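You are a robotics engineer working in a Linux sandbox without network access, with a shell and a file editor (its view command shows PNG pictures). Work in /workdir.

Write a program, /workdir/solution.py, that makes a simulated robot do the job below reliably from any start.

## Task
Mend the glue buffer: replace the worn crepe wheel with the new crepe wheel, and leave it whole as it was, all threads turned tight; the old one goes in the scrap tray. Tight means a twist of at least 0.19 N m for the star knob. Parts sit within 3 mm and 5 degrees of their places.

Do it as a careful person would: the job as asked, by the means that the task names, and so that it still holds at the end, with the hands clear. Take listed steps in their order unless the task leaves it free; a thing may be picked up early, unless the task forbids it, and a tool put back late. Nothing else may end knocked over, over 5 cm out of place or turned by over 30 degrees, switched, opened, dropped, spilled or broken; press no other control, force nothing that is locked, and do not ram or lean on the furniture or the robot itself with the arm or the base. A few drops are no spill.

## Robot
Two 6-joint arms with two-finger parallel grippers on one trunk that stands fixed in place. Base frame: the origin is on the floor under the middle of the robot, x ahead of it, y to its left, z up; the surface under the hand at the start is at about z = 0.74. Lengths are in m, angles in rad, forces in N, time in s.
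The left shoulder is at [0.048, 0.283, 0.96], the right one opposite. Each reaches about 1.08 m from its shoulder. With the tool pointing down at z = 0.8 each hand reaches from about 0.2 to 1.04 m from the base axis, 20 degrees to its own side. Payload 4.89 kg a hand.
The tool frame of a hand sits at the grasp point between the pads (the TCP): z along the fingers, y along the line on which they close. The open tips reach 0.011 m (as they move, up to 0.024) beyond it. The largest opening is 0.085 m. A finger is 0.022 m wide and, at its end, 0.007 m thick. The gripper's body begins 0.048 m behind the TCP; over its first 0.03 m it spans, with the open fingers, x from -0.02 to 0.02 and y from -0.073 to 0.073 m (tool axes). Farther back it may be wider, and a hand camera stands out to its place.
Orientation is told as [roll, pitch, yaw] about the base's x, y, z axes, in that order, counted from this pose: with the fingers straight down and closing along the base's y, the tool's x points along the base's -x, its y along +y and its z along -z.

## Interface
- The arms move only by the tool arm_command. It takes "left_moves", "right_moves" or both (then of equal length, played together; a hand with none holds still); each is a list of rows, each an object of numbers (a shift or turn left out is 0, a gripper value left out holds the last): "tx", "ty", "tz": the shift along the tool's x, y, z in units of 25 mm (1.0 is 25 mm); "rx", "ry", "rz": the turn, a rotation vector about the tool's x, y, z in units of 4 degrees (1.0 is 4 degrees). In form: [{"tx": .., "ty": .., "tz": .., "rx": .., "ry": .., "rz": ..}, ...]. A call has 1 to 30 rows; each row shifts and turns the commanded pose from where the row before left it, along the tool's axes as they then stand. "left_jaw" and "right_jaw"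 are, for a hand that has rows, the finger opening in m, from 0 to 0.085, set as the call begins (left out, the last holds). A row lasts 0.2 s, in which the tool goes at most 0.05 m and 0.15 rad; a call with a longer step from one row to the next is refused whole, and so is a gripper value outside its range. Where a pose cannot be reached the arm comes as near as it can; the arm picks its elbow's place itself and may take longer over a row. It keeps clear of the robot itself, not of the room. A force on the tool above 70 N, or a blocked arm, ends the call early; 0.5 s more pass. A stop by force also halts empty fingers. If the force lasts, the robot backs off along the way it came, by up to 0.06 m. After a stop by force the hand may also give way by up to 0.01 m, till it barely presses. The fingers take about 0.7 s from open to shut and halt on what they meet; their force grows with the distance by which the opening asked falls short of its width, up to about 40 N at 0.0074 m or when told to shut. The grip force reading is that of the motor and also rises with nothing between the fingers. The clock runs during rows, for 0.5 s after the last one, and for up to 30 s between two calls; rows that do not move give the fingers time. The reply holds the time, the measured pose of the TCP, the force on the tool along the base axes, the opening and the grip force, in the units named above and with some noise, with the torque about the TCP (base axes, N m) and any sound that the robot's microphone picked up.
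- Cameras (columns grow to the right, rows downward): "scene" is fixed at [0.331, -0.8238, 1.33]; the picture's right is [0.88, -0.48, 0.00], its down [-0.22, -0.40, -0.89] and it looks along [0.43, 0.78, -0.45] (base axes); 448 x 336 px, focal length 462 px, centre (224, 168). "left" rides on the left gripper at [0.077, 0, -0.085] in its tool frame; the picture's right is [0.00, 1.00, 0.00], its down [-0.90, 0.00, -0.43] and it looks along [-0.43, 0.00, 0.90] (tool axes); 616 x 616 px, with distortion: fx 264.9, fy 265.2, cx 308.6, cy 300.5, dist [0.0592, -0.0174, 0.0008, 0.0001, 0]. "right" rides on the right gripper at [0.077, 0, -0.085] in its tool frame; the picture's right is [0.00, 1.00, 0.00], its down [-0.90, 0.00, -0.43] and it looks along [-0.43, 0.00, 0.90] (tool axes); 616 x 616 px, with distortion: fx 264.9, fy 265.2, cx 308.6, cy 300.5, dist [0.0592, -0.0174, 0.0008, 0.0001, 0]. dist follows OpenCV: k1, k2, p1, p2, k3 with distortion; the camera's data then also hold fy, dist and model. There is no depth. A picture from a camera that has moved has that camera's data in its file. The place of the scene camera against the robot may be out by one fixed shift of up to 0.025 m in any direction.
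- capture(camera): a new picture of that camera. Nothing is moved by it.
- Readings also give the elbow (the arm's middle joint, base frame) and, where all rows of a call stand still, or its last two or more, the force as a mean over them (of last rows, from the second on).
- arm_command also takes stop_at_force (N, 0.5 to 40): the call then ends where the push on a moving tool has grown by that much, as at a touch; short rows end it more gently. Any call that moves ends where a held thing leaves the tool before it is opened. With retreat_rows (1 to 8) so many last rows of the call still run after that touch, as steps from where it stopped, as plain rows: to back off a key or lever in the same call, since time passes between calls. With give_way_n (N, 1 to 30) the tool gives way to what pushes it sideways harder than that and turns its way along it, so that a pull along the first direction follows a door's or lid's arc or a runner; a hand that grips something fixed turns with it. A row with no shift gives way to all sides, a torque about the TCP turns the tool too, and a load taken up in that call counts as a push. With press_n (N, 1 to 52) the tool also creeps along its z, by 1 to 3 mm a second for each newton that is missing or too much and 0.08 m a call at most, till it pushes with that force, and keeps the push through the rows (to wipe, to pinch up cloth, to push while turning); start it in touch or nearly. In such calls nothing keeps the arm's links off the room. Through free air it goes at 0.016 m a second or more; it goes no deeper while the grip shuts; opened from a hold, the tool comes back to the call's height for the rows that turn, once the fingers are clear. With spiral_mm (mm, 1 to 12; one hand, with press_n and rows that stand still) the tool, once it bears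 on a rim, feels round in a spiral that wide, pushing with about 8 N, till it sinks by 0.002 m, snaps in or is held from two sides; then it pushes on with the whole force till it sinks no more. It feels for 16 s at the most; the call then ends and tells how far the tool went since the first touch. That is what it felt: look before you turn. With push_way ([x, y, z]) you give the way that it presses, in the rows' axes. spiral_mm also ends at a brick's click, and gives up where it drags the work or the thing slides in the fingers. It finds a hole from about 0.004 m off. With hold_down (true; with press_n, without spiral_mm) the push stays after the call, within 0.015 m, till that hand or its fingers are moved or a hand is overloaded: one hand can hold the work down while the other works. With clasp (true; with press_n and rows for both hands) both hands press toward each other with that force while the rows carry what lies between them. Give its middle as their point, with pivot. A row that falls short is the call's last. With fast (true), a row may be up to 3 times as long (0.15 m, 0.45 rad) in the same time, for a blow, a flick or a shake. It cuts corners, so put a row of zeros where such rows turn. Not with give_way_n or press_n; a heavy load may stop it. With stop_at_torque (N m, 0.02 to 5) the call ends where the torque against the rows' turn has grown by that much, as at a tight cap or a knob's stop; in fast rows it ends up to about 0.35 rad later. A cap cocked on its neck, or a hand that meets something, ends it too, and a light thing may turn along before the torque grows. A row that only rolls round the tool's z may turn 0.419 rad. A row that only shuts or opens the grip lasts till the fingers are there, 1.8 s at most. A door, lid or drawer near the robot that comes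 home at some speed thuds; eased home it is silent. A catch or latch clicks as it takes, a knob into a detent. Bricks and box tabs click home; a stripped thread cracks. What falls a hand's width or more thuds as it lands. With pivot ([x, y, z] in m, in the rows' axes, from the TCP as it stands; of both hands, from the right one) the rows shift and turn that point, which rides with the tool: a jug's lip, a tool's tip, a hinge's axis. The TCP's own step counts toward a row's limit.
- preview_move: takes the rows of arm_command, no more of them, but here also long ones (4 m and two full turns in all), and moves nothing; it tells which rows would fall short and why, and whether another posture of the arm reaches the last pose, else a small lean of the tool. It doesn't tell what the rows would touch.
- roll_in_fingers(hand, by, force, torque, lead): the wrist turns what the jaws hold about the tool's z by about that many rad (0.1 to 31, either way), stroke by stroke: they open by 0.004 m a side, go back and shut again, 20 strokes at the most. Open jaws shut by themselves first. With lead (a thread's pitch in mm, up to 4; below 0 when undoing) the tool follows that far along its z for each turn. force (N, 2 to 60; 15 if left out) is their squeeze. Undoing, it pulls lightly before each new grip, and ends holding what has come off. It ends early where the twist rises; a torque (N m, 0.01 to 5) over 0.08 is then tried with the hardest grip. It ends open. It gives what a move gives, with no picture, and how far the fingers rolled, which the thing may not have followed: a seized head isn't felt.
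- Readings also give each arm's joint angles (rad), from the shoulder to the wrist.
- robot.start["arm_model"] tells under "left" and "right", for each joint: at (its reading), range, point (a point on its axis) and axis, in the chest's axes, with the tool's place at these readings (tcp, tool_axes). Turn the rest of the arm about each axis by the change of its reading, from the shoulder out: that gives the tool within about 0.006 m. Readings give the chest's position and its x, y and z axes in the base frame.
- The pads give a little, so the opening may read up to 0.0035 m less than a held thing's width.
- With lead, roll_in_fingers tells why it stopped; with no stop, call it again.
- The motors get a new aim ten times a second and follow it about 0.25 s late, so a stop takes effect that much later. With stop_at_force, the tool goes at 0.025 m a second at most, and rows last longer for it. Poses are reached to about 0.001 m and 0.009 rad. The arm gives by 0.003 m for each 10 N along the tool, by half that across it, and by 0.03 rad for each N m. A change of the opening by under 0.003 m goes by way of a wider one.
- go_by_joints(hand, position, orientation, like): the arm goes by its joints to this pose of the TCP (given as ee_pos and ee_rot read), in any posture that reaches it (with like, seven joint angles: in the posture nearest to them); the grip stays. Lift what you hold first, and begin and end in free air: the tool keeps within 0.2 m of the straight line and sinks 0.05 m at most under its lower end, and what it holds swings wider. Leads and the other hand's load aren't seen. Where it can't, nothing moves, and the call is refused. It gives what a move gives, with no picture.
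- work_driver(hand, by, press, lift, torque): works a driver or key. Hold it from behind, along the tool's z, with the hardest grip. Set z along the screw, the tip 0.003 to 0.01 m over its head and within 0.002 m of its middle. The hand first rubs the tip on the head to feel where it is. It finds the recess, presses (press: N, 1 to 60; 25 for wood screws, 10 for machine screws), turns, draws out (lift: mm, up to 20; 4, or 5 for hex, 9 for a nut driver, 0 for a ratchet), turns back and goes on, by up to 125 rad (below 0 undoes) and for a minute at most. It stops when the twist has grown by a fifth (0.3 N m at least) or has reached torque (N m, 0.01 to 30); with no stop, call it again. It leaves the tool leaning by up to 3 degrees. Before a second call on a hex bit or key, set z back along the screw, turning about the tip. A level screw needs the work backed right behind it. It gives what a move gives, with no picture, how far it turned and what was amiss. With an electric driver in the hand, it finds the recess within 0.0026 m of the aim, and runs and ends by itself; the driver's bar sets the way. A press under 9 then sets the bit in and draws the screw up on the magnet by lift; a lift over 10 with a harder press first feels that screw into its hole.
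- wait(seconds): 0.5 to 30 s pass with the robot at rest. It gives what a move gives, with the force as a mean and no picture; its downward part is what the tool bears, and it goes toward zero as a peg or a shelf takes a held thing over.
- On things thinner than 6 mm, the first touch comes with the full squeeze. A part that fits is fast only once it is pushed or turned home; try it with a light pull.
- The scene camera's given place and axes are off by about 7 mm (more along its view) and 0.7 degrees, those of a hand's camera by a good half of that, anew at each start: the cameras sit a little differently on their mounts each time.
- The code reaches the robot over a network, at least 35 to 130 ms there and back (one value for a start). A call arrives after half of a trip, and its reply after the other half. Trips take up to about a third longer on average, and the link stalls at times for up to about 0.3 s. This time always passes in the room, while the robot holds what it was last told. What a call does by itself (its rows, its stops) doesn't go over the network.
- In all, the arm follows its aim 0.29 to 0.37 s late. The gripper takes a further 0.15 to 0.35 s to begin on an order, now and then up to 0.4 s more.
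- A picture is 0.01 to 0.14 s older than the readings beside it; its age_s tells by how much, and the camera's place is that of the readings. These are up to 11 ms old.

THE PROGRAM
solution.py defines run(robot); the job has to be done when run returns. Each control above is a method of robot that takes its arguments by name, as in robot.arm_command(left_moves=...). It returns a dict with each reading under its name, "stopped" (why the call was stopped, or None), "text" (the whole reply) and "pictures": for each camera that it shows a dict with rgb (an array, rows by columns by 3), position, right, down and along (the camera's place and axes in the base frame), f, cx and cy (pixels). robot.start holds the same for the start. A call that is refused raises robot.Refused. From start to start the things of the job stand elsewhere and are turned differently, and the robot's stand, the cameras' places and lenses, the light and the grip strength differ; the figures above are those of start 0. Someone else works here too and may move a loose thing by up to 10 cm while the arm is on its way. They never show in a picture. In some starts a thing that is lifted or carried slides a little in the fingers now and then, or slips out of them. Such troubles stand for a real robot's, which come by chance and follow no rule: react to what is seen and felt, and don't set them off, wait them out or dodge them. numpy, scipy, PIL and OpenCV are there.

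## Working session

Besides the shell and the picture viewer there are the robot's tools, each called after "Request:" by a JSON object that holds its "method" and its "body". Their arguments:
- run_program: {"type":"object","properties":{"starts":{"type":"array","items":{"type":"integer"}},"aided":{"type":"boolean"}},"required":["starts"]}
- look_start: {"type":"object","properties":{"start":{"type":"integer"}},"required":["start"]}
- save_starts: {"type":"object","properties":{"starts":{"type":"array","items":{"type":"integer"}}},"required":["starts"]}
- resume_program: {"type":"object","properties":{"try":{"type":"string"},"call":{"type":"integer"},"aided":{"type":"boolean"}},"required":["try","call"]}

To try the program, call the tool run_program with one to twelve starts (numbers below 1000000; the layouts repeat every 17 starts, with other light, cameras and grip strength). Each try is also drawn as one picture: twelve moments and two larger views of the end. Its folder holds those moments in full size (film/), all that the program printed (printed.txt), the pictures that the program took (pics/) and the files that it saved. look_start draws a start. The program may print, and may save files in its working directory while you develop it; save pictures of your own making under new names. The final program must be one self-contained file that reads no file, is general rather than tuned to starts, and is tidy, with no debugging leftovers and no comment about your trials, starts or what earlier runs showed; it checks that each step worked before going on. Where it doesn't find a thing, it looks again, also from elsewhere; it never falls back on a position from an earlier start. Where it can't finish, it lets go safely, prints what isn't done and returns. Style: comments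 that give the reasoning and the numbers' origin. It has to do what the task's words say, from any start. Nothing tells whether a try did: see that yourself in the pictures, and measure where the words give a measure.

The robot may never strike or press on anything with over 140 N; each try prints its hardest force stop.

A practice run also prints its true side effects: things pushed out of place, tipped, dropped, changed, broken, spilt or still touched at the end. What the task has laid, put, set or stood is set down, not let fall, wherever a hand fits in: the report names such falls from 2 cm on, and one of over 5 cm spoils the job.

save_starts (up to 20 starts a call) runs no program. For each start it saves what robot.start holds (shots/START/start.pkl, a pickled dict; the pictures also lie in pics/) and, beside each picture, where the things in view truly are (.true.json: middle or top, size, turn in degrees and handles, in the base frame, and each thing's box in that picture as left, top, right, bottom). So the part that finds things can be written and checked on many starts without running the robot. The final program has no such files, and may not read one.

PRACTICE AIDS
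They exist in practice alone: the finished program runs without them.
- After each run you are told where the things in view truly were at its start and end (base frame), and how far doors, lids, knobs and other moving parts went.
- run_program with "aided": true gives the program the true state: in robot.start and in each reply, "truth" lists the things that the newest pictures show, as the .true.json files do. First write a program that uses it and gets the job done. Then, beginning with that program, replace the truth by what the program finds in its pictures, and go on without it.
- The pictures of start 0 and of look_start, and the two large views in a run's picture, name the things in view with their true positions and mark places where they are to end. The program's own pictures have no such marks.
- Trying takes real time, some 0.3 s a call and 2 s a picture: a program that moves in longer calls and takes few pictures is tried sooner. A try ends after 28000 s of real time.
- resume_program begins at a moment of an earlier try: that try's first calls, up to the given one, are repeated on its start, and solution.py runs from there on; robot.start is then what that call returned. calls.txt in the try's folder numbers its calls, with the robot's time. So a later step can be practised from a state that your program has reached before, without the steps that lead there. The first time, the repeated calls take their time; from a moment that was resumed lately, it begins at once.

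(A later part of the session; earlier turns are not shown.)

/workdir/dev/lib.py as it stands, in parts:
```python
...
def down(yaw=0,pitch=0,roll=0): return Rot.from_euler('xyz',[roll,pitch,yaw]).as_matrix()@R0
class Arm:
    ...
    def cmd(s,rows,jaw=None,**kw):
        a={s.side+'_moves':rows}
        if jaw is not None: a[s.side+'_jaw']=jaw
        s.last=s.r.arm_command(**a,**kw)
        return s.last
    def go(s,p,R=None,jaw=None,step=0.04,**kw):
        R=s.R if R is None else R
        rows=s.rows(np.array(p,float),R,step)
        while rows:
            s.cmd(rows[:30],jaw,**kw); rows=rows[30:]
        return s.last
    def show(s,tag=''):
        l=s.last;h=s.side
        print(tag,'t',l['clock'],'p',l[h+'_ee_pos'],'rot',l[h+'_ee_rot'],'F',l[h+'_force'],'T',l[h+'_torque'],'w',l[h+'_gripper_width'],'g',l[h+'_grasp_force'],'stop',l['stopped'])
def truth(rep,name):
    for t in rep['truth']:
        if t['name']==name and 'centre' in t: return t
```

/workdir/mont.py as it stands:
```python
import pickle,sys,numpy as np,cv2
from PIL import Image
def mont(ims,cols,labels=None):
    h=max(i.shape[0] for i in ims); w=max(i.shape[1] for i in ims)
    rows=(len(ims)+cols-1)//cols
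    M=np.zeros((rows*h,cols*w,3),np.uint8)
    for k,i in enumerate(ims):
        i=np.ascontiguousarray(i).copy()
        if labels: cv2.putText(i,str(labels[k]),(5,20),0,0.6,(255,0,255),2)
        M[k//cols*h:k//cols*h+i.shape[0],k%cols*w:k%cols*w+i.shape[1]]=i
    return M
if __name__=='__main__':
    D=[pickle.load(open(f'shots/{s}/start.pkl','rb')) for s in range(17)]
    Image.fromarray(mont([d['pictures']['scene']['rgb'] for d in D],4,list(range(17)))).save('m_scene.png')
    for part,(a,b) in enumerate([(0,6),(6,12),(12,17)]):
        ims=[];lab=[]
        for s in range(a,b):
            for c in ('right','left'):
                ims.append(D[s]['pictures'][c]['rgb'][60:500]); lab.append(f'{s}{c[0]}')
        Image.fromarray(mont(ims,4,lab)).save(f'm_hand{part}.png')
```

Request:
{"method": "run_program", "body": {"starts": [0], "aided": true}}

```text
start 0: the program ran to its end; ended at 24 s after 23 calls; force stops 0; side effects: none; picture: runs/002_start0/film.png
truly, at the start (base frame, m): new crepe wheel middle [0.657, -0.291, 0.76], turned -157.0 degrees; steel flange middle [0.7, -0.05, 0.886], turned -90.0 degrees; star knob middle [0.7, -0.05, 0.904], turned -90.0 degrees; worn crepe wheel middle [0.7, -0.05, 0.86], turned -90.0 degrees; scrap tray top [0.73, 0.222, 0.744], turned -53.0 degrees; scrap tray middle [0.73, 0.222, 0.757], turned -53.0 degrees
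truly, at the end (base frame, m): new crepe wheel middle [0.657, -0.291, 0.76], turned -157.0 degrees; steel flange middle [0.7, -0.05, 0.886], turned -90.0 degrees; star knob middle [0.7, -0.05, 0.904], turned -90.0 degrees; worn crepe wheel middle [0.7, -0.05, 0.86], turned -90.0 degrees; scrap tray top [0.73, 0.222, 0.744], turned -53.0 degrees; felt wheel middle [0.73, -0.42, 0.76], turned -80.0 degrees; leaflet middle [0.944, -0.297, 0.873], turned -93.0 degrees; scrap tray middle [0.73, 0.222, 0.757], turned -53.0 degrees
pos: [0.621, -0.2707, 1.1002]
right_ee_rot: [0.004, -1.299, -0.005]
right_force: [1.3, -0.2, 0.5]
right_torque: [0.02, 0.01, 0.01]
right_gripper_width: 0.0851
right_grasp_force: 0.0
right_joint angles: [0.045, 0.161, 0.0, 2.325, 3.784, 1.616, 0.014]
right_elbow: [0.1267, -0.41, 1.3797]
right joints allow a turn about the tool's z of: [2.967, -2.967]
chest position: [0.0001, -0.0, 0.9598]
chest axes: [[1.0, 0.0, -0.0002], [0.0, 1.0, 0.0], [0.0002, 0.0, 1.0]]
dict_keys(['stopped', 'text', 'clock', 'left_ee_pos', 'left_ee_rot', 'left_force', 'left_torque', 'left_gripper_width', 'left_grasp_force', 'left_joint angles', 'left_elbow', 'right_ee_pos', 'right_ee_rot', 'right_force', 'right_torque', 'right_gripper_width', 'right_grasp_force', 'right_joint angles', 'right_elbow', "right joints allow a turn about the tool's z of", 'chest position', 'chest axes', 'truth', 'pictures']) dict_keys([])
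taken
dict_keys(['stopped', 'text', 'taken', 'truth', 'pictures'])
 t 4.3 p [0.6994, -0.2595, 1.0493] rot [-0.002, -1.206, 0.0] F [0.3, 1.0, -0.8] T [0.01, -0.03, 0.02] w 0.0851 g 0.0 stop None
 t 7.1 p [0.5995, -0.2006, 1.0804] rot [0.002, 0.004, 0.002] F [0.2, -0.1, 0.1] T [-0.02, 0.02, -0.03] w 0.0851 g 0.1 stop None
 t 9.0 p [0.6994, -0.0499, 1.0156] rot [-0.002, 0.0, 0.002] F [0.8, -1.0, -0.5] T [-0.04, -0.01, 0.0] w 0.0851 g 0.0 stop None
 t 10.2 p [0.699, -0.0494, 0.9463] rot [0.0, -0.002, 0.002] F [0.1, -0.4, -0.6] T [0.03, -0.04, -0.01] w 0.0851 g 0.0 stop None
 t 11.4 p [0.7614, -0.0489, 0.9562] rot [0.0, 0.0, 0.002] F [-0.8, -0.1, 0.4] T [0.0, -0.01, 0.03] w 0.0851 g 0.1 stop None
 t 13.0 p [0.6406, -0.0524, 0.9458] rot [0.0, -0.002, -0.009] F [-0.2, -0.3, -0.4] T [-0.03, 0.0, -0.01] w 0.0851 g 0.0 stop None
 t 15.2 p [0.6295, -0.0494, 0.9162] rot [0.005, -0.794, 0.002] F [0.4, 0.4, -0.1] T [-0.01, -0.01, 0.01] w 0.0851 g 0.1 stop None
 t 17.4 p [0.6311, -0.0503, 0.9951] rot [-0.005, -0.007, 0.0] F [-0.1, -0.3, 0.1] T [0.03, 0.0, 0.03] w 0.0851 g 0.0 stop None
 t 19.5 p [0.6548, -0.291, 1.0002] rot [0.002, 0.002, 0.0] F [0.4, -1.2, 0.4] T [-0.03, -0.02, -0.02] w 0.0851 g 0.1 stop None
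 t 21.3 p [0.7164, -0.2897, 0.828] rot [0.0, 0.007, 0.0] F [-0.2, -0.9, 0.3] T [-0.03, -0.03, -0.01] w 0.0851 g 0.1 stop None
 t 22.5 p [0.6581, -0.291, 0.8114] rot [-0.005, -0.003, 0.0] F [-0.3, 0.3, -0.7] T [0.0, -0.02, -0.01] w 0.0851 g 0.0 stop None
 t 24.3 p [0.5966, -0.2911, 0.7999] rot [0.004, -0.597, -0.002] F [-0.3, -0.4, 0.3] T [0.01, -0.03, 0.05] w 0.0851 g 0.1 stop None
```

```bash
cd /workdir; ls -R runs/002_start0; head -40 runs/002_start0/printed.txt | cut -c1-600; cat runs/002_start0/calls.txt | cut -c1-200 | head; python3 - <<'E'
from mont import *
import glob
fs=sorted(glob.glob('runs/002_start0/pics/*right.png'))
print(fs)
ims=[np.array(Image.open(f).convert('RGB')) for f in fs]
Image.fromarray(mont(ims[-10:-4],3,[f[-13:] for f in fs[-10:-4]])).save('a.png')
Image.fromarray(mont(ims[-4:],2,[f[-13:] for f in fs[-4:]])).save('b.png')
E
```

```text
runs/002_start0:
calls.txt
film
film.png
pics
printed.txt
solution.py

runs/002_start0/film:
00_0s.png
01_0s.png
02_7s.png
03_7s.png
04_7s.png
05_13s.png
06_13s.png
07_20s.png
08_20s.png
09_20s.png
10_24s.png
11_24s.png

runs/002_start0/pics:
000_left.json
000_left.png
000_right.json
000_right.png
000_scene.json
000_scene.png
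002_right.json
002_right.png
004_right.json
004_right.png
008_right.json
008_right.png
010_right.json
010_right.png
012_right.json
012_right.png
015_right.json
015_right.png
017_right.json
017_right.png
022_right.json
022_right.png
024_right.json
024_right.png
026_right.json
026_right.png
<class 'list'> [{'name': 'new crepe wheel', 'centre': [0.657, -0.291, 0.76], 'size': [0.084, 0.084, 0.04], 'yaw': -157.0, 'tilt': 0, 'foot_top_z': [0.74, 0.78]}, {'name': 'steel flange', 'centre': [0.7, -0.05, 0.886], 'size': [0.048, 0.048, 0.012], 'yaw': -90.0, 'tilt': 0, 'foot_top_z': [0.88, 0.892]}, {'name': 'star knob', 'centre': [0.7, -0.05, 0.904], 'size': [0.038, 0.038, 0.024], 'yaw': -90.0, 'tilt': 0, 'foot_top_z': [0.892, 0.916]}, {'name': 'worn crepe wheel', 'centre': [0.7, -0.05, 0.86], 'size': [0.084, 0.084, 0.04], 'yaw': -90.0, 'tilt': 0, 'foot_top_z': [0.84, 0.88]}, {'name': 'scr
 t 2.8 p [0.621, -0.2707, 1.1002] rot [0.004, -1.299, -0.005] F [1.3, -0.2, 0.5] T [0.02, 0.01, 0.01] w 0.0851 g 0.0 stop None
clock: 2.8
left_ee_pos: [0.6085, 0.2373, 1.1181]
left_ee_rot: [0.0, 0.0, 0.0]
left_force: [0.4, 0.3, -0.2]
left_torque: [-0.01, -0.01, -0.01]
left_gripper_width: 0.085
left_grasp_force: 0.1
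left_joint angles: [0.087, 0.166, 0.0, 1.452, 1.62, 1.571, 0.087]
left_elbow: [0.131, 0.4059, 1.3807]
right_ee_pos: [0.621, -0.2707, 1.1002]
right_ee_rot: [0.004, -1.299, -0.005]
right_force: [1.3, -0.2, 0.5]
right_torque: [0.02, 0.01, 0.01]
right_gripper_width: 0.0851
right_grasp_force: 0.0
right_joint angles: [0.045, 0.161, 0.0, 2.325, 3.784, 1.616, 0.014]
right_elbow: [0.1267, -0.41, 1.3797]
right joints allow a turn about the tool's z of: [2.967, -2.967]
chest position: [0.0001, -0.0, 0.9598]
chest axes: [[1.0, 0.0, -0.0002], [0.0, 1.0, 0.0], [0.0002, 0.0, 1.0]]
dict_keys(['stopped', 'text', 'clock', 'left_ee_pos', 'left_ee_rot', 'left_force', 'left_torque', 'left_gripper_width', 'left_grasp_force', 'left_joint angles', 'left_elbow', 'right_ee_pos', 'right_ee_rot', 'right_force', 'right_torque', 'right_gripper_width', 'right_grasp_force', 'right_joint angles', 'right_elbow', "right joints allow a turn about the tool's z of", 'chest position', 'chest axes', 'truth', 'pictures']) dict_keys([])
taken
dict_keys(['stopped', 'text', 'taken', 'truth', 'pictures'])
 t 4.3 p [0.6994, -0.2595, 1.0493] rot [-0.002, -1.206, 0.0] F [0.3, 1.0, -0.8] T [0.01, -0.03, 0.02] w 0.0851 g 0.0 stop None
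 t 7.1 p [0.5995, -0.2006, 1.0804] rot [0.002, 0.004, 0.002] F [0.2, -0.1, 0.1] T [-0.02, 0.02, -0.03] w 0.0851 g 0.1 stop None
 t 9.0 p [0.6994, -0.0499, 1.0156] rot [-0.002, 0.0, 0.002] F [0.8, -1.0, -0.5] T [-0.04, -0.01, 0.0] w 0.0851 g 0.0 stop None
 t 10.2 p [0.699, -0.0494, 0.9463] rot [0.0, -0.002, 0.002] F [0.1, -0.4, -0.6] T [0.03, -0.04, -0.01] w 0.0851 g 0.0 stop None
 t 11.4 p [0.7614, -0.0489, 0.9562] rot [0.0, 0.0, 0.002] F [-0.8, -0.1, 0.4] T [0.0, -0.01, 0.03] w 0.0851 g 0.1 stop None
 t 13.0 p [0.6406, -0.0524, 0.9458] rot [0.0, -0.002, -0.009] F [-0.2, -0.3, -0.4] T [-0.03, 0.0, -0.01] w 0.0851 g 0.0 stop None
 t 15.2 p [0.6295, -0.0494, 0.9162] rot [0.005, -0.794, 0.002] F [0.4, 0.4, -0.1] T [-0.01, -0.01, 0.01] w 0.0851 g 0.1 stop None
 t 17.4 p [0.6311, -0.0503, 0.9951] rot [-0.005, -0.007, 0.0] F [-0.1, -0.3, 0.1] T [0.03, 0.0, 0.03] w 0.0851 g 0.0 stop None
 t 19.5 p [0.6548, -0.291, 1.0002] rot [0.002, 0.002, 0.0] F [0.4, -1.2, 0.4] T [-0.03, -0.02, -0.02] w 0.0851 g 0.1 stop None
 t 21.3 p [0.7164, -0.2897, 0.828] rot [0.0, 0.007, 0.0] F [-0.2, -0.9, 0.3] T [-0.03, -0.03, -0.01] w 0.0851 g 0.1 stop None
 t 22.5 p [0.6581, -0.291, 0.8114] rot [-0.005, -0.003, 0.0] F [-0.3, 0.3, -0.7] T [0.0, -0.02, -0.01] w 0.0851 g 0.0 stop None
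 t 24.3 p [0.5966, -0.2911, 0.7999] rot [0.004, -0.597, -0.002] F [-0.3, -0.4, 0.3] T [0.01, -0.03, 0.05] w 0.0851 g 0.1 stop None
1 2.8 s arm_command
2 2.8 s capture
3 4.3 s arm_command
4 4.4 s capture
5 7.1 s arm_command
6 9.0 s arm_command
7 9.1 s capture
8 10.2 s arm_command
9 10.3 s capture
10 11.4 s arm_command
['runs/002_start0/pics/000_right.png', 'runs/002_start0/pics/002_right.png', 'runs/002_start0/pics/004_right.png', 'runs/002_start0/pics/008_right.png', 'runs/002_start0/pics/010_right.png', 'runs/002_start0/pics/012_right.png', 'runs/002_start0/pics/015_right.png', 'runs/002_start0/pics/017_right.png', 'runs/002_start0/pics/022_right.png', 'runs/002_start0/pics/024_right.png', 'runs/002_start0/pics/026_right.png']
```

View /workdir/a.png

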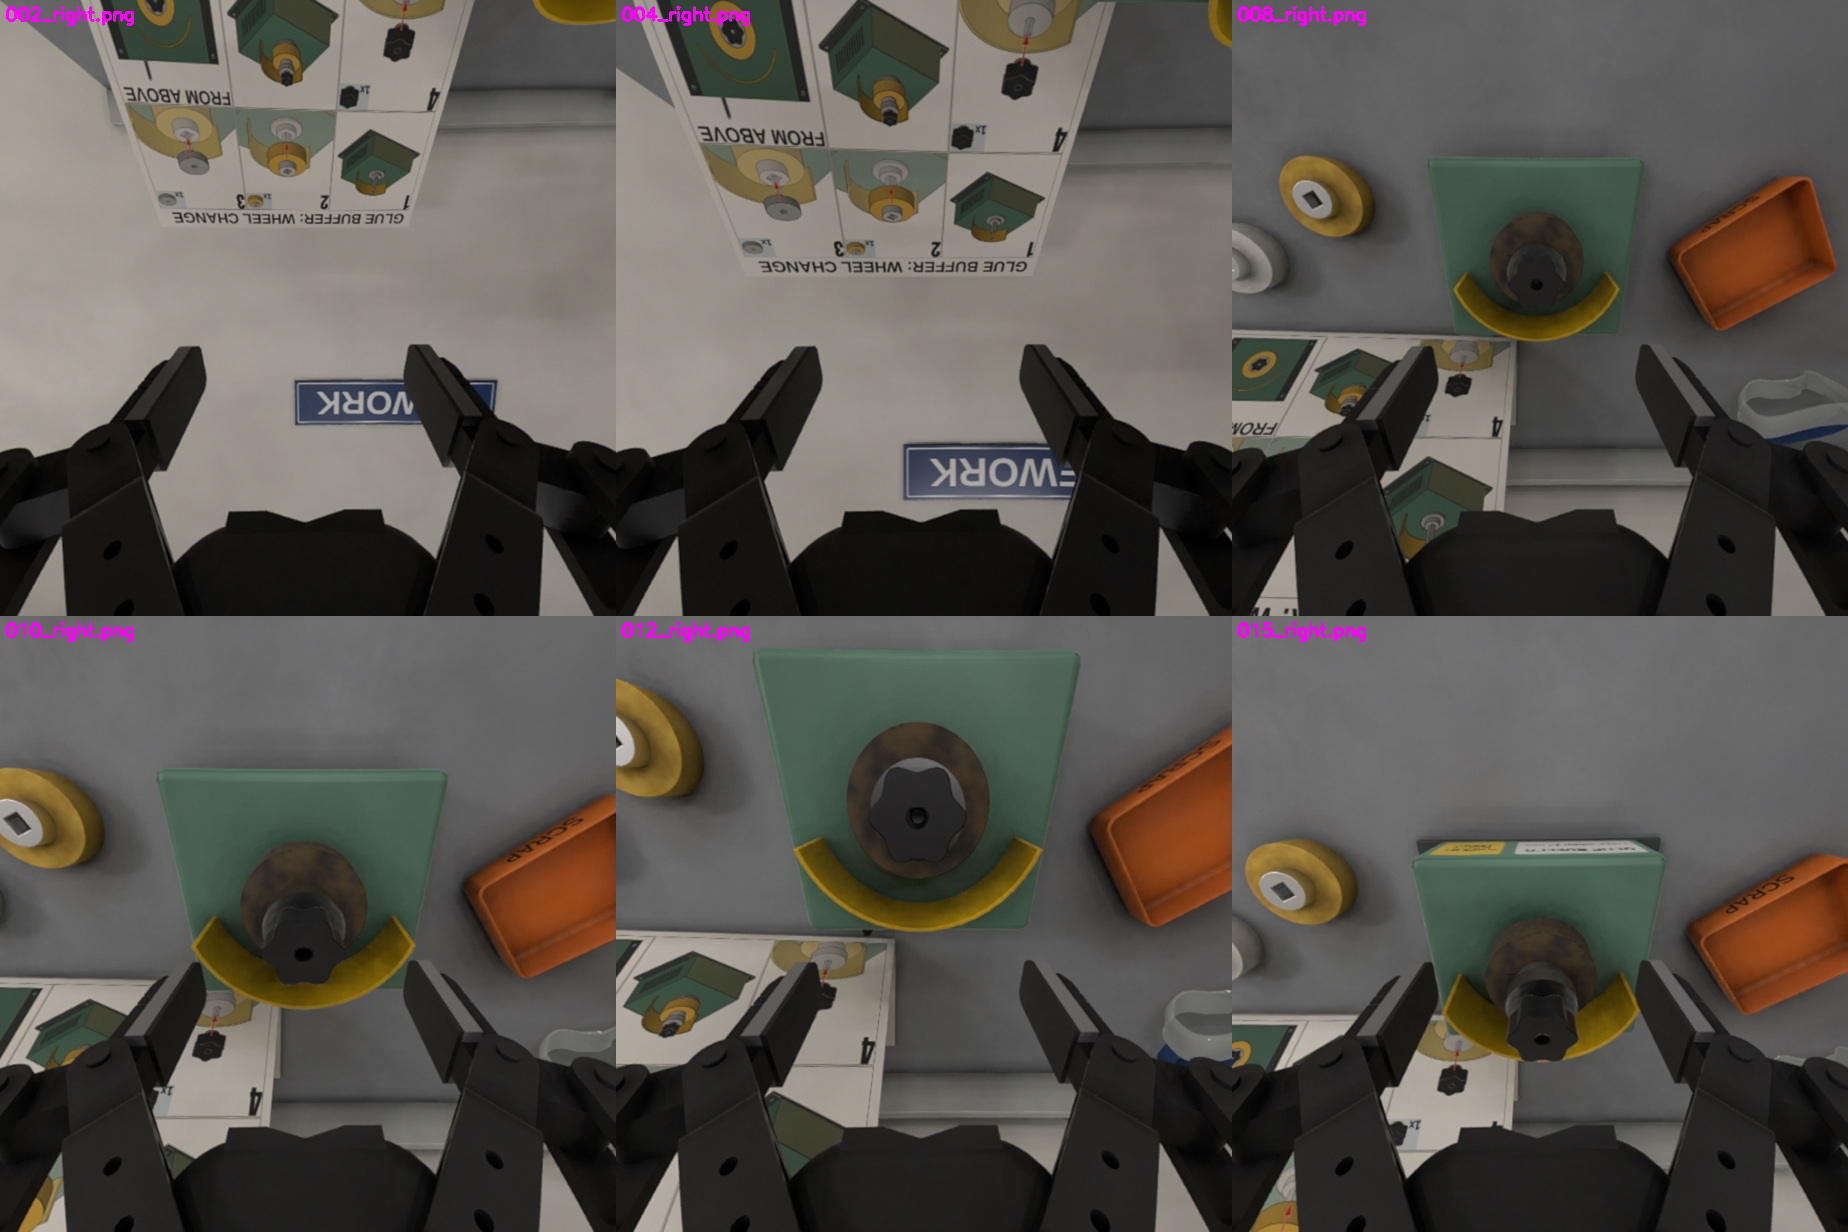

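View /workdir/b.png

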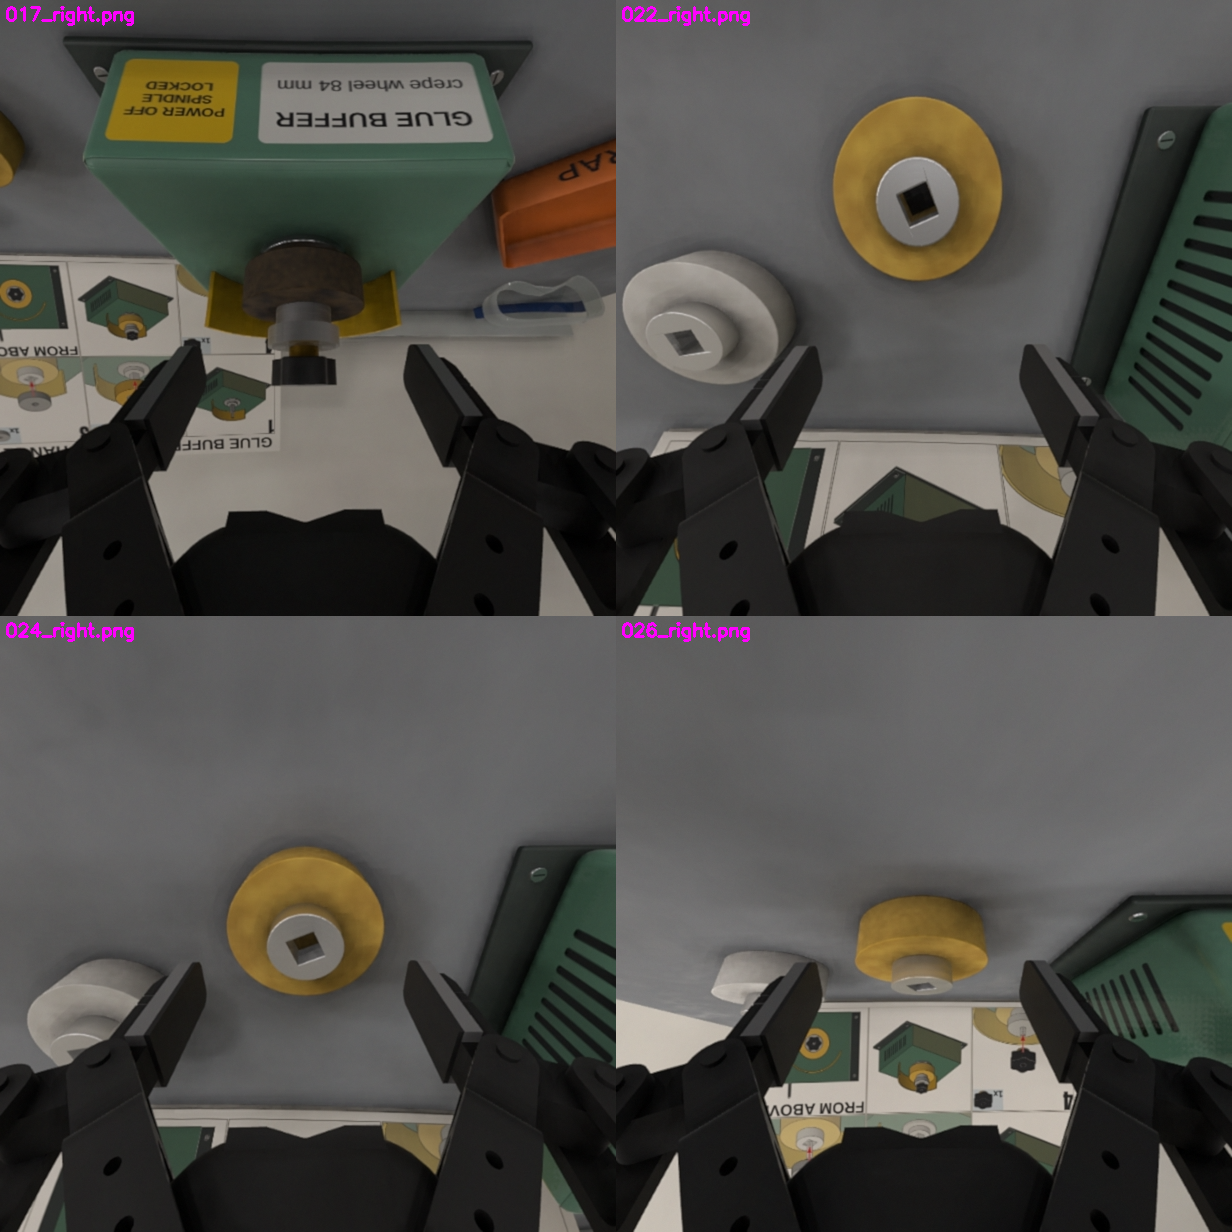

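```bash
cd /workdir; python3 - <<'E'
from mont import *
P='runs/002_start0/pics/'
a=Image.open(P+'004_right.png').crop((30,0,500,290)).rotate(180).resize((1410,870),Image.LANCZOS)
b=Image.open(P+'017_right.png').crop((200,220,410,400)).rotate(180).resize((1050,900),Image.LANCZOS)
b=Image.fromarray((255*(np.array(b.convert('RGB'))/255.)**0.6).astype(np.uint8))
Image.fromarray(mont([np.array(a.convert('RGB')),np.array(b)],1)).save('a.png')
E
```

```text
(no output)
```

View /workdir/a.png

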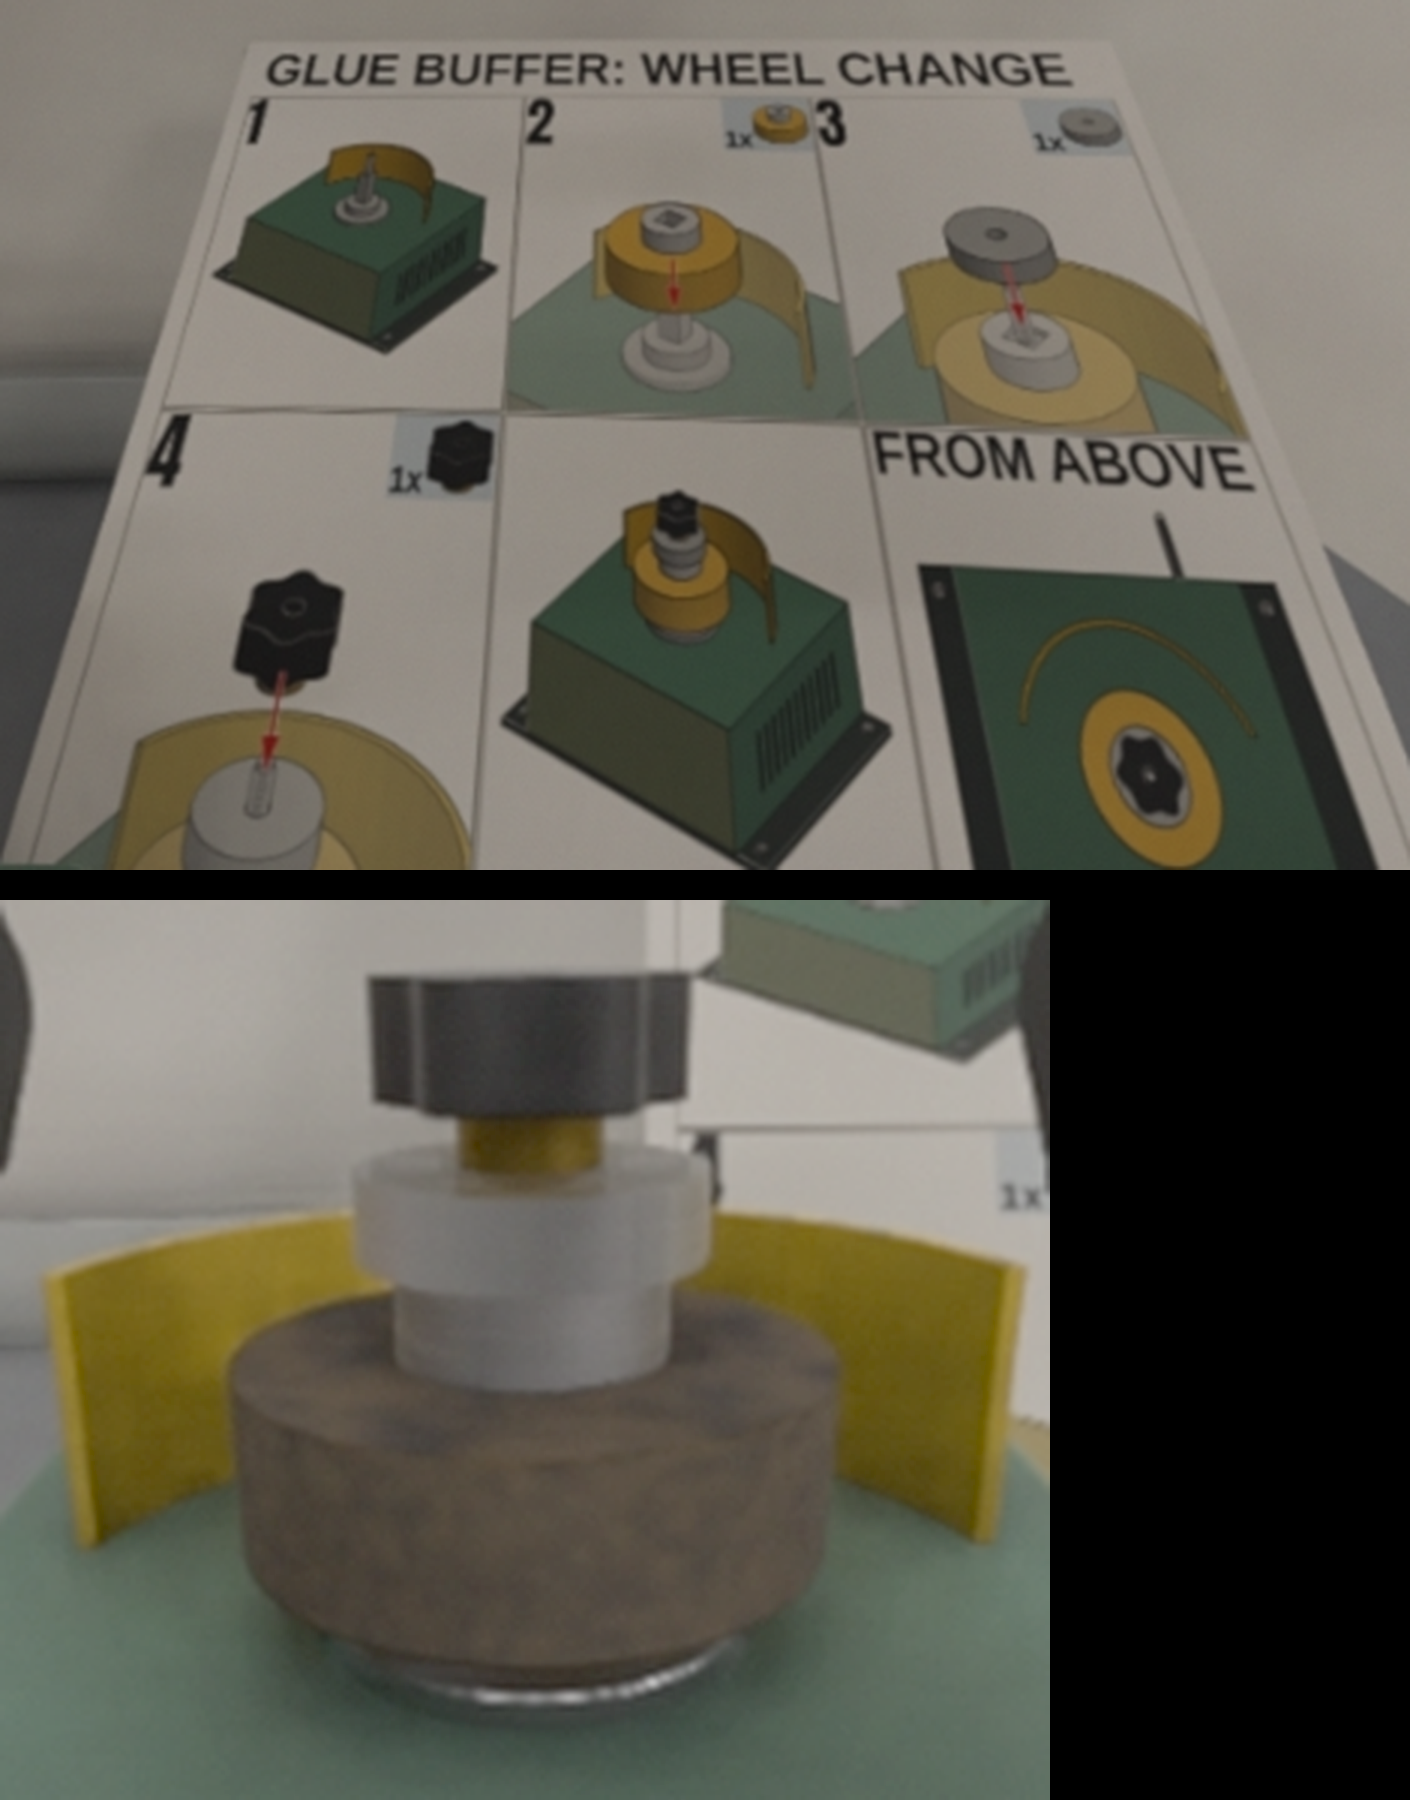

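```bash
cd /workdir; cat > dev/explore2.py <<'E'
def brief(r):
    return ' | '.join(l for l in r['text'].split('\n') if not l.startswith(('left','chest','right_elbow')))
def tr(robot,*names):
    r=robot.capture(camera='right')
    for n in names: print('   ',n,truth(r,n))
    return r
def run(robot):
    A=Arm(robot,'right')
    k=np.array([0.7,-0.05,0.916])
    A.go(k+[0,0,0.10],down(0,0)); A.show()
    for i in range(3): A.cmd([{}]); A.show('still')
    for i in range(3): A.go(k+[0,0,0.10],down(0,0)); A.show('again')
    for i in range(3): A.cmd([{'tz':0.04}]); A.show('1mm')
    for i in range(3): A.cmd([{'tx':0.02}]); A.show('.5mm')
    A.cmd([{}]*6); print(brief(A.last))
    A.go(k+[0,0,0.006],down(0,0),jaw=0.06); A.show()
    A.go(k+[0,0,0.006],down(0,0)); A.show()
    tr(robot,'star knob')
    A.cmd([{}],jaw=0.0); print(brief(A.last))
    A.cmd([{}]*4); print(brief(A.last))
    tr(robot,'star knob')
    for i in range(6):
        A.last=robot.roll_in_fingers(hand='right',by=-6.28,force=30,torque=1.0,lead=-1.25); print(brief(A.last)); print([k for k in A.last if not k.startswith(('left','right'))])
        tr(robot,'star knob')
        if A.last['right_grasp_force']>3: break
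E
cat dev/lib.py dev/explore2.py > solution.py
```

```text
(no output)
```

Request:
{"method": "run_program", "body": {"starts": [0], "aided": true}}

```text
start 0: the program ran to its end; ended at 269 s after 32 calls; force stops 0; side effects: none; picture: runs/003_start0/film.png
truly, at the start (base frame, m): new crepe wheel middle [0.657, -0.291, 0.76], turned -157.0 degrees; steel flange middle [0.7, -0.05, 0.886], turned -90.0 degrees; star knob middle [0.7, -0.05, 0.904], turned -90.0 degrees; worn crepe wheel middle [0.7, -0.05, 0.86], turned -90.0 degrees; scrap tray top [0.73, 0.222, 0.744], turned -53.0 degrees; scrap tray middle [0.73, 0.222, 0.757], turned -53.0 degrees
truly, at the end (base frame, m): new crepe wheel middle [0.657, -0.291, 0.76], turned -157.0 degrees; steel flange middle [0.7, -0.05, 0.886], turned -90.0 degrees; star knob middle [0.7, -0.05, 0.912], turned -93.0 degrees; worn crepe wheel middle [0.7, -0.05, 0.86], turned -90.0 degrees; scrap tray top [0.73, 0.222, 0.744], turned -53.0 degrees; scrap tray middle [0.73, 0.222, 0.757], turned -53.0 degrees; leaflet middle [0.944, -0.297, 0.873], turned -93.0 degrees; felt wheel middle [0.73, -0.42, 0.76], turned -80.0 degrees
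 | right_ee_pos: [0.7001, -0.0502, 0.9271] | right_ee_rot: [-0.007, -0.012, -0.023] | right_force: [-0.2, 0.4, -0.6] | right_mean force: [-0.27, 0.17, 0.06] | right_torque: [0.01, 0.01, 0.02] | right_gripper_width: 0.057 | right_grasp_force: 0.0 | right_joint angles: [0.346, 0.648, 0.0, 1.264, 1.918, 1.581, 0.368] | fingers rolled: -6.283 | strokes: 4
['stopped', 'text', 'clock', 'chest position', 'chest axes', 'fingers rolled', 'strokes', 'truth', 'pictures']
    star knob {'name': 'star knob', 'centre': [0.7, -0.05, 0.908], 'size': [0.038, 0.038, 0.024], 'yaw': -92.0, 'tilt': 0, 'foot_top_z': [0.896, 0.92]}
clock: 185.5 | right_ee_pos: [0.6996, -0.0501, 0.9292] | right_ee_rot: [-0.002, -0.01, -0.033] | right_force: [0.6, 0.5, -0.3] | right_mean force: [-0.03, 0.12, -0.1] | right_torque: [0.01, 0.03, 0.03] | right_gripper_width: 0.057 | right_grasp_force: 0.1 | right_joint angles: [0.344, 0.642, 0.0, 1.265, 1.916, 1.576, 0.377] | fingers rolled: -6.283 | strokes: 4
['stopped', 'text', 'clock', 'chest position', 'chest axes', 'fingers rolled', 'strokes', 'truth', 'pictures']
    star knob {'name': 'star knob', 'centre': [0.7, -0.05, 0.909], 'size': [0.038, 0.038, 0.024], 'yaw': -92.0, 'tilt': 0, 'foot_top_z': [0.897, 0.921]}
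clock: 226.5 | right_ee_pos: [0.6999, -0.0499, 0.9315] | right_ee_rot: [-0.012, -0.017, -0.044] | right_force: [-0.4, -0.6, 1.1] | right_mean force: [-0.13, -0.03, -0.12] | right_torque: [-0.02, 0.04, -0.01] | right_gripper_width: 0.057 | right_grasp_force: 0.1 | right_joint angles: [0.347, 0.642, 0.0, 1.262, 1.915, 1.588, 0.391] | fingers rolled: -6.283 | strokes: 4
['stopped', 'text', 'clock', 'chest position', 'chest axes', 'fingers rolled', 'strokes', 'truth', 'pictures']
    star knob {'name': 'star knob', 'centre': [0.7, -0.05, 0.911], 'size': [0.038, 0.038, 0.024], 'yaw': -93.0, 'tilt': 0, 'foot_top_z': [0.899, 0.923]}
clock: 269.3 | right_ee_pos: [0.7, -0.05, 0.934] | right_ee_rot: [-0.005, -0.016, -0.049] | right_force: [-0.3, 1.2, 0.2] | right_mean force: [0.13, -0.1, -0.13] | right_torque: [-0.01, -0.05, 0.0] | right_gripper_width: 0.057 | right_grasp_force: 0.1 | right_joint angles: [0.346, 0.639, 0.0, 1.26, 1.911, 1.583, 0.394] | fingers rolled: -6.283 | strokes: 4
['stopped', 'text', 'clock', 'chest position', 'chest axes', 'fingers rolled', 'strokes', 'truth', 'pictures']
    star knob {'name': 'star knob', 'centre': [0.7, -0.05, 0.912], 'size': [0.038, 0.038, 0.024], 'yaw': -93.0, 'tilt': 0, 'foot_top_z': [0.9, 0.924]}
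```

```bash
cd /workdir; d=$(ls -d runs/* | tail -1); cat $d/printed.txt | cut -c1-700
```

```text
 t 2.4 p [0.7013, -0.05, 1.0167] rot [-0.002, 0.002, 0.0] F [0.7, 1.7, 0.1] T [-0.01, -0.01, 0.02] w 0.0851 g 0.2 stop None
still t 3.3 p [0.7014, -0.0503, 1.0168] rot [0.0, 0.0, 0.0] F [-0.1, 0.4, -0.5] T [0.02, -0.02, 0.01] w 0.0851 g 0.0 stop None
still t 4.2 p [0.7014, -0.0504, 1.0168] rot [0.0, 0.0, 0.0] F [0.4, 0.1, -0.1] T [0.03, 0.03, -0.01] w 0.0851 g 0.0 stop None
still t 5.2 p [0.7014, -0.0504, 1.0168] rot [0.0, 0.0, 0.0] F [-0.3, 0.2, 1.1] T [0.0, -0.01, 0.02] w 0.0851 g 0.1 stop None
again t 6.1 p [0.6995, -0.0491, 1.0156] rot [0.0, 0.0, 0.0] F [0.1, -0.4, 0.7] T [0.05, -0.03, -0.03] w 0.0851 g 0.1 stop None
again t 7.0 p [0.7005, -0.0497, 1.0157] rot [0.0, 0.0, 0.0] F [0.4, -0.5, 0.3] T [0.01, 0.01, 0.0] w 0.0851 g 0.0 stop None
again t 8.0 p [0.6999, -0.0507, 1.0166] rot [0.0, 0.0, 0.0] F [-0.4, -0.5, 0.8] T [-0.04, -0.01, 0.01] w 0.0851 g 0.0 stop None
1mm t 8.9 p [0.6994, -0.0505, 1.015] rot [0.0, 0.0, 0.0] F [-0.6, -0.7, 0.2] T [-0.01, 0.02, -0.04] w 0.0851 g 0.0 stop None
1mm t 9.8 p [0.6994, -0.0505, 1.0137] rot [0.0, 0.0, 0.0] F [-0.3, -0.6, -0.4] T [0.04, 0.04, 0.01] w 0.0851 g 0.1 stop None
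1mm t 10.8 p [0.6994, -0.0505, 1.0138] rot [0.0, 0.0, 0.0] F [0.0, -0.5, 0.0] T [-0.01, -0.01, -0.01] w 0.0851 g 0.1 stop None
.5mm t 11.7 p [0.6981, -0.0508, 1.0131] rot [0.0, 0.0, 0.0] F [-0.2, -0.2, 0.2] T [0.03, -0.02, -0.03] w 0.0851 g 0.1 stop None
.5mm t 12.6 p [0.6981, -0.0508, 1.013] rot [0.0, 0.0, 0.0] F [-0.1, -0.3, -0.2] T [0.01, -0.03, 0.01] w 0.0851 g 0.1 stop None
.5mm t 13.6 p [0.6972, -0.0504, 1.0136] rot [0.0, 0.0, 0.0] F [-0.3, -0.8, -0.1] T [0.01, 0.03, 0.01] w 0.0851 g 0.2 stop None
clock: 15.5 | right_ee_pos: [0.6973, -0.0505, 1.0136] | right_ee_rot: [0.0, 0.0, 0.0] | right_force: [1.1, -0.5, 0.8] | right_mean force: [0.01, 0.06, -0.07] | right_torque: [0.02, -0.01, -0.05] | right_gripper_width: 0.0851 | right_grasp_force: 0.0 | right_joint angles: [0.342, 0.59, 0.0, 1.127, 1.717, 1.571, 0.344] | right joints allow a turn about the tool's z of: [2.618, -3.316]
 t 16.9 p [0.6988, -0.0501, 0.9203] rot [0.0, 0.002, 0.0] F [-0.3, 0.3, -0.5] T [-0.01, 0.02, 0.0] w 0.0605 g 0.1 stop None
 t 17.8 p [0.7008, -0.0501, 0.9218] rot [0.0, 0.0, 0.0] F [-0.3, 0.8, -0.6] T [-0.01, 0.01, -0.02] w 0.0605 g 0.1 stop None
    star knob {'name': 'star knob', 'centre': [0.7, -0.05, 0.904], 'size': [0.038, 0.038, 0.024], 'yaw': -90.0, 'tilt': 0, 'foot_top_z': [0.892, 0.916]}
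clock: 20.1 | right_ee_pos: [0.7008, -0.0503, 0.9219] | right_ee_rot: [-0.002, 0.0, 0.0] | right_force: [-0.7, 0.0, 0.1] | right_mean force: [-0.02, -0.22, 0.2] | right_torque: [-0.03, -0.04, -0.02] | right_gripper_width: 0.0382 | right_grasp_force: 39.7 | right_joint angles: [0.342, 0.654, 0.0, 1.262, 1.916, 1.573, 0.342] | right joints allow a turn about the tool's z of: [2.618, -3.316]
clock: 21.6 | right_ee_pos: [0.7008, -0.0503, 0.9219] | right_ee_rot: [-0.002, 0.0, 0.0] | right_force: [-0.4, 0.1, -1.0] | right_mean force: [0.05, -0.13, 0.12] | right_torque: [-0.05, -0.02, 0.0] | right_gripper_width: 0.0382 | right_grasp_force: 39.9 | right_joint angles: [0.342, 0.654, 0.0, 1.262, 1.916, 1.573, 0.342] | right joints allow a turn about the tool's z of: [2.618, -3.316]
    star knob {'name': 'star knob', 'centre': [0.7, -0.05, 0.904], 'size': [0.038, 0.038, 0.024], 'yaw': -90.0, 'tilt': 0, 'foot_top_z': [0.892, 0.916]}
clock: 62.0 | right_ee_pos: [0.7001, -0.05, 0.924] | right_ee_rot: [-0.004, -0.005, -0.01] | right_force: [-0.7, 0.8, 0.1] | right_mean force: [-0.07, 0.03, -0.11] | right_torque: [0.02, 0.02, 0.01] | right_gripper_width: 0.057 | right_grasp_force: 0.0 | right_joint angles: [0.344, 0.651, 0.0, 1.265, 1.92, 1.576, 0.354] | fingers rolled: -6.283 | strokes: 4
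['stopped', 'text', 'clock', 'chest position', 'chest axes', 'fingers rolled', 'strokes', 'truth', 'pictures']
    star knob {'name': 'star knob', 'centre': [0.7, -0.05, 0.906], 'size': [0.038, 0.038, 0.024], 'yaw': -91.0, 'tilt': 0, 'foot_top_z': [0.894, 0.918]}
clock: 102.7 | right_ee_pos: [0.6995, -0.0499, 0.9261] | right_ee_rot: [-0.014, -0.009, -0.021] | right_force: [0.8, -0.3, -0.1] | right_mean force: [0.06, 0.12, -0.14] | right_torque: [-0.02, 0.01, 0.03] | right_gripper_width: 0.057 | right_grasp_force: 0.2 | right_joint angles: [0.347, 0.649, 0.0, 1.262, 1.915, 1.587, 0.368] | fingers rolled: -6.283 | strokes: 4
['stopped', 'text', 'clock', 'chest position', 'chest axes', 'fingers rolled', 'strokes', 'truth', 'pictures']
    star knob {'name': 'star knob', 'centre': [0.7, -0.05, 0.907], 'size': [0.038, 0.038, 0.024], 'yaw': -91.0, 'tilt': 0, 'foot_top_z': [0.895, 0.919]}
clock: 144.1 | right_ee_pos: [0.7001, -0.0502, 0.9271] | right_ee_rot: [-0.007, -0.012, -0.023] | right_force: [-0.2, 0.4, -0.6] | right_mean force: [-0.27, 0.17, 0.06] | right_torque: [0.01, 0.01, 0.02] | right_gripper_width: 0.057 | right_grasp_force: 0.0 | right_joint angles: [0.346, 0.648, 0.0, 1.264, 1.918, 1.581, 0.368] | fingers rolled: -6.283 | strokes: 4
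['stopped', 'text', 'clock', 'chest position', 'chest axes', 'fingers rolled', 'strokes', 'truth', 'pictures']
    star knob {'name': 'star knob', 'centre': [0.7, -0.05, 0.908], 'size': [0.038, 0.038, 0.024], 'yaw': -92.0, 'tilt': 0, 'foot_top_z': [0.896, 0.92]}
clock: 185.5 | right_ee_pos: [0.6996, -0.0501, 0.9292] | right_ee_rot: [-0.002, -0.01, -0.033] | right_force: [0.6, 0.5, -0.3] | right_mean force: [-0.03, 0.12, -0.1] | right_torque: [0.01, 0.03, 0.03] | right_gripper_width: 0.057 | right_grasp_force: 0.1 | right_joint angles: [0.344, 0.642, 0.0, 1.265, 1.916, 1.576, 0.377] | fingers rolled: -6.283 | strokes: 4
['stopped', 'text', 'clock', 'chest position', 'chest axes', 'fingers rolled', 'strokes', 'truth', 'pictures']
    star knob {'name': 'star knob', 'centre': [0.7, -0.05, 0.909], 'size': [0.038, 0.038, 0.024], 'yaw': -92.0, 'tilt': 0, 'foot_top_z': [0.897, 0.921]}
clock: 226.5 | right_ee_pos: [0.6999, -0.0499, 0.9315] | right_ee_rot: [-0.012, -0.017, -0.044] | right_force: [-0.4, -0.6, 1.1] | right_mean force: [-0.13, -0.03, -0.12] | right_torque: [-0.02, 0.04, -0.01] | right_gripper_width: 0.057 | right_grasp_force: 0.1 | right_joint angles: [0.347, 0.642, 0.0, 1.262, 1.915, 1.588, 0.391] | fingers rolled: -6.283 | strokes: 4
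['stopped', 'text', 'clock', 'chest position', 'chest axes', 'fingers rolled', 'strokes', 'truth', 'pictures']
    star knob {'name': 'star knob', 'centre': [0.7, -0.05, 0.911], 'size': [0.038, 0.038, 0.024], 'yaw': -93.0, 'tilt': 0, 'foot_top_z': [0.899, 0.923]}
clock: 269.3 | right_ee_pos: [0.7, -0.05, 0.934] | right_ee_rot: [-0.005, -0.016, -0.049] | right_force: [-0.3, 1.2, 0.2] | right_mean force: [0.13, -0.1, -0.13] | right_torque: [-0.01, -0.05, 0.0] | right_gripper_width: 0.057 | right_grasp_force: 0.1 | right_joint angles: [0.346, 0.639, 0.0, 1.26, 1.911, 1.583, 0.394] | fingers rolled: -6.283 | strokes: 4
['stopped', 'text', 'clock', 'chest position', 'chest axes', 'fingers rolled', 'strokes', 'truth', 'pictures']
    star knob {'name': 'star knob', 'centre': [0.7, -0.05, 0.912], 'size': [0.038, 0.038, 0.024], 'yaw': -93.0, 'tilt': 0, 'foot_top_z': [0.9, 0.924]}
```

```bash
cd /workdir; ls -la --time-style=full-iso runs/003_start0 runs/002_start0 | head -30; cat > dev/explore3.py <<'E'
import time
def brief(r):
    return ' | '.join(l for l in r['text'].split('\n') if not l.startswith(('left','chest','right_elbow')))
def tr(robot,*names):
    r=robot.capture(camera='right')
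    for n in names: print('   ',n,truth(r,n))
    return r
def turn(A,ang,dz,jaw=None,step=0.4,**kw):
    n=int(np.ceil(abs(ang)/step))
    return A.cmd([{'rz':float(np.degrees(ang/n)/4),'tz':float(dz/n/0.025)}]*n,jaw,**kw)
def run(robot):
    A=Arm(robot,'right')
    k=np.array([0.7,-0.05,0.916])
    t0=time.time()
    A.go(k+[0,0,0.06],down(0,0)); A.show()
    A.go(k+[0,0,0.06],down(-2*np.pi/3,0)); print(brief(A.last))
    z=0.922
    A.go([0.7,-0.05,z],down(-2*np.pi/3,0),jaw=0.06); A.show()
    A.go([0.7,-0.05,z],down(-2*np.pi/3,0)); A.show()
    for i in range(20):
        A.cmd([{}],jaw=0.0); A.show('grip')
        if i==0:
            for j in range(6):
                turn(A,-0.0349,0); A.show('  crack')
            turn(A,-(4*np.pi/3-6*.0349),-0.00125*2/3)
        else:
            turn(A,-4*np.pi/3,-0.00125*2/3)
        A.show('turned')
        A.cmd([{'tz':-0.08},{},{},{}]); print('  pull',A.p,A.last.get('right_mean force'))
        if A.last['right_mean force'][2]>-2: break
        A.cmd([{'tz':0.08}]);
        A.cmd([{}],jaw=0.06)
        turn(A,4*np.pi/3,0); A.show('back')
        if i%4==0: tr(robot,'star knob')
        print('real',time.time()-t0)
    tr(robot,'star knob')
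    A.go(A.p+[0,0,0.04],step=0.01);A.show()
    A.go(A.p,down(0));A.show()
    tr(robot,'star knob')
E
cat dev/lib.py dev/explore3.py > solution.py
```

```text
runs/002_start0:
total 868
drwxr-xr-x 4 agent agent   4096 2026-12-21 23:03:51.890710378 +0000 .
drwxr-xr-x 4 agent agent   4096 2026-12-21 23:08:30.634719985 +0000 ..
-rw-r--r-- 1 agent agent    450 1970-01-01 00:00:00.000000000 +0000 calls.txt
drwxr-xr-x 2 agent agent   4096 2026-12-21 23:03:51.878710378 +0000 film
-rw-r--r-- 1 agent agent 859604 1970-01-01 00:00:00.000000000 +0000 film.png
drwxr-xr-x 2 agent agent   4096 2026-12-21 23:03:44.146163808 +0000 pics
-rw-r--r-- 1 agent agent   3745 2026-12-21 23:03:42.614710059 +0000 printed.txt
-rw-r--r-- 1 agent agent   2974 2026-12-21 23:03:05.019568640 +0000 solution.py

runs/003_start0:
total 1028
drwxr-xr-x 4 agent agent    4096 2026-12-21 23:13:47.706730913 +0000 .
drwxr-xr-x 4 agent agent    4096 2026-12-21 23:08:30.634719985 +0000 ..
-rw-r--r-- 1 agent agent     688 1970-01-01 00:00:00.000000000 +0000 calls.txt
drwxr-xr-x 2 agent agent    4096 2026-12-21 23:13:47.678730912 +0000 film
-rw-r--r-- 1 agent agent 1016604 1970-01-01 00:00:00.000000000 +0000 film.png
drwxr-xr-x 2 agent agent    4096 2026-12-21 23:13:24.302024744 +0000 pics
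-rw-r--r-- 1 agent agent    7130 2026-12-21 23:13:24.318730107 +0000 printed.txt
-rw-r--r-- 1 agent agent    2940 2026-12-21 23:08:30.641727149 +0000 solution.py
```

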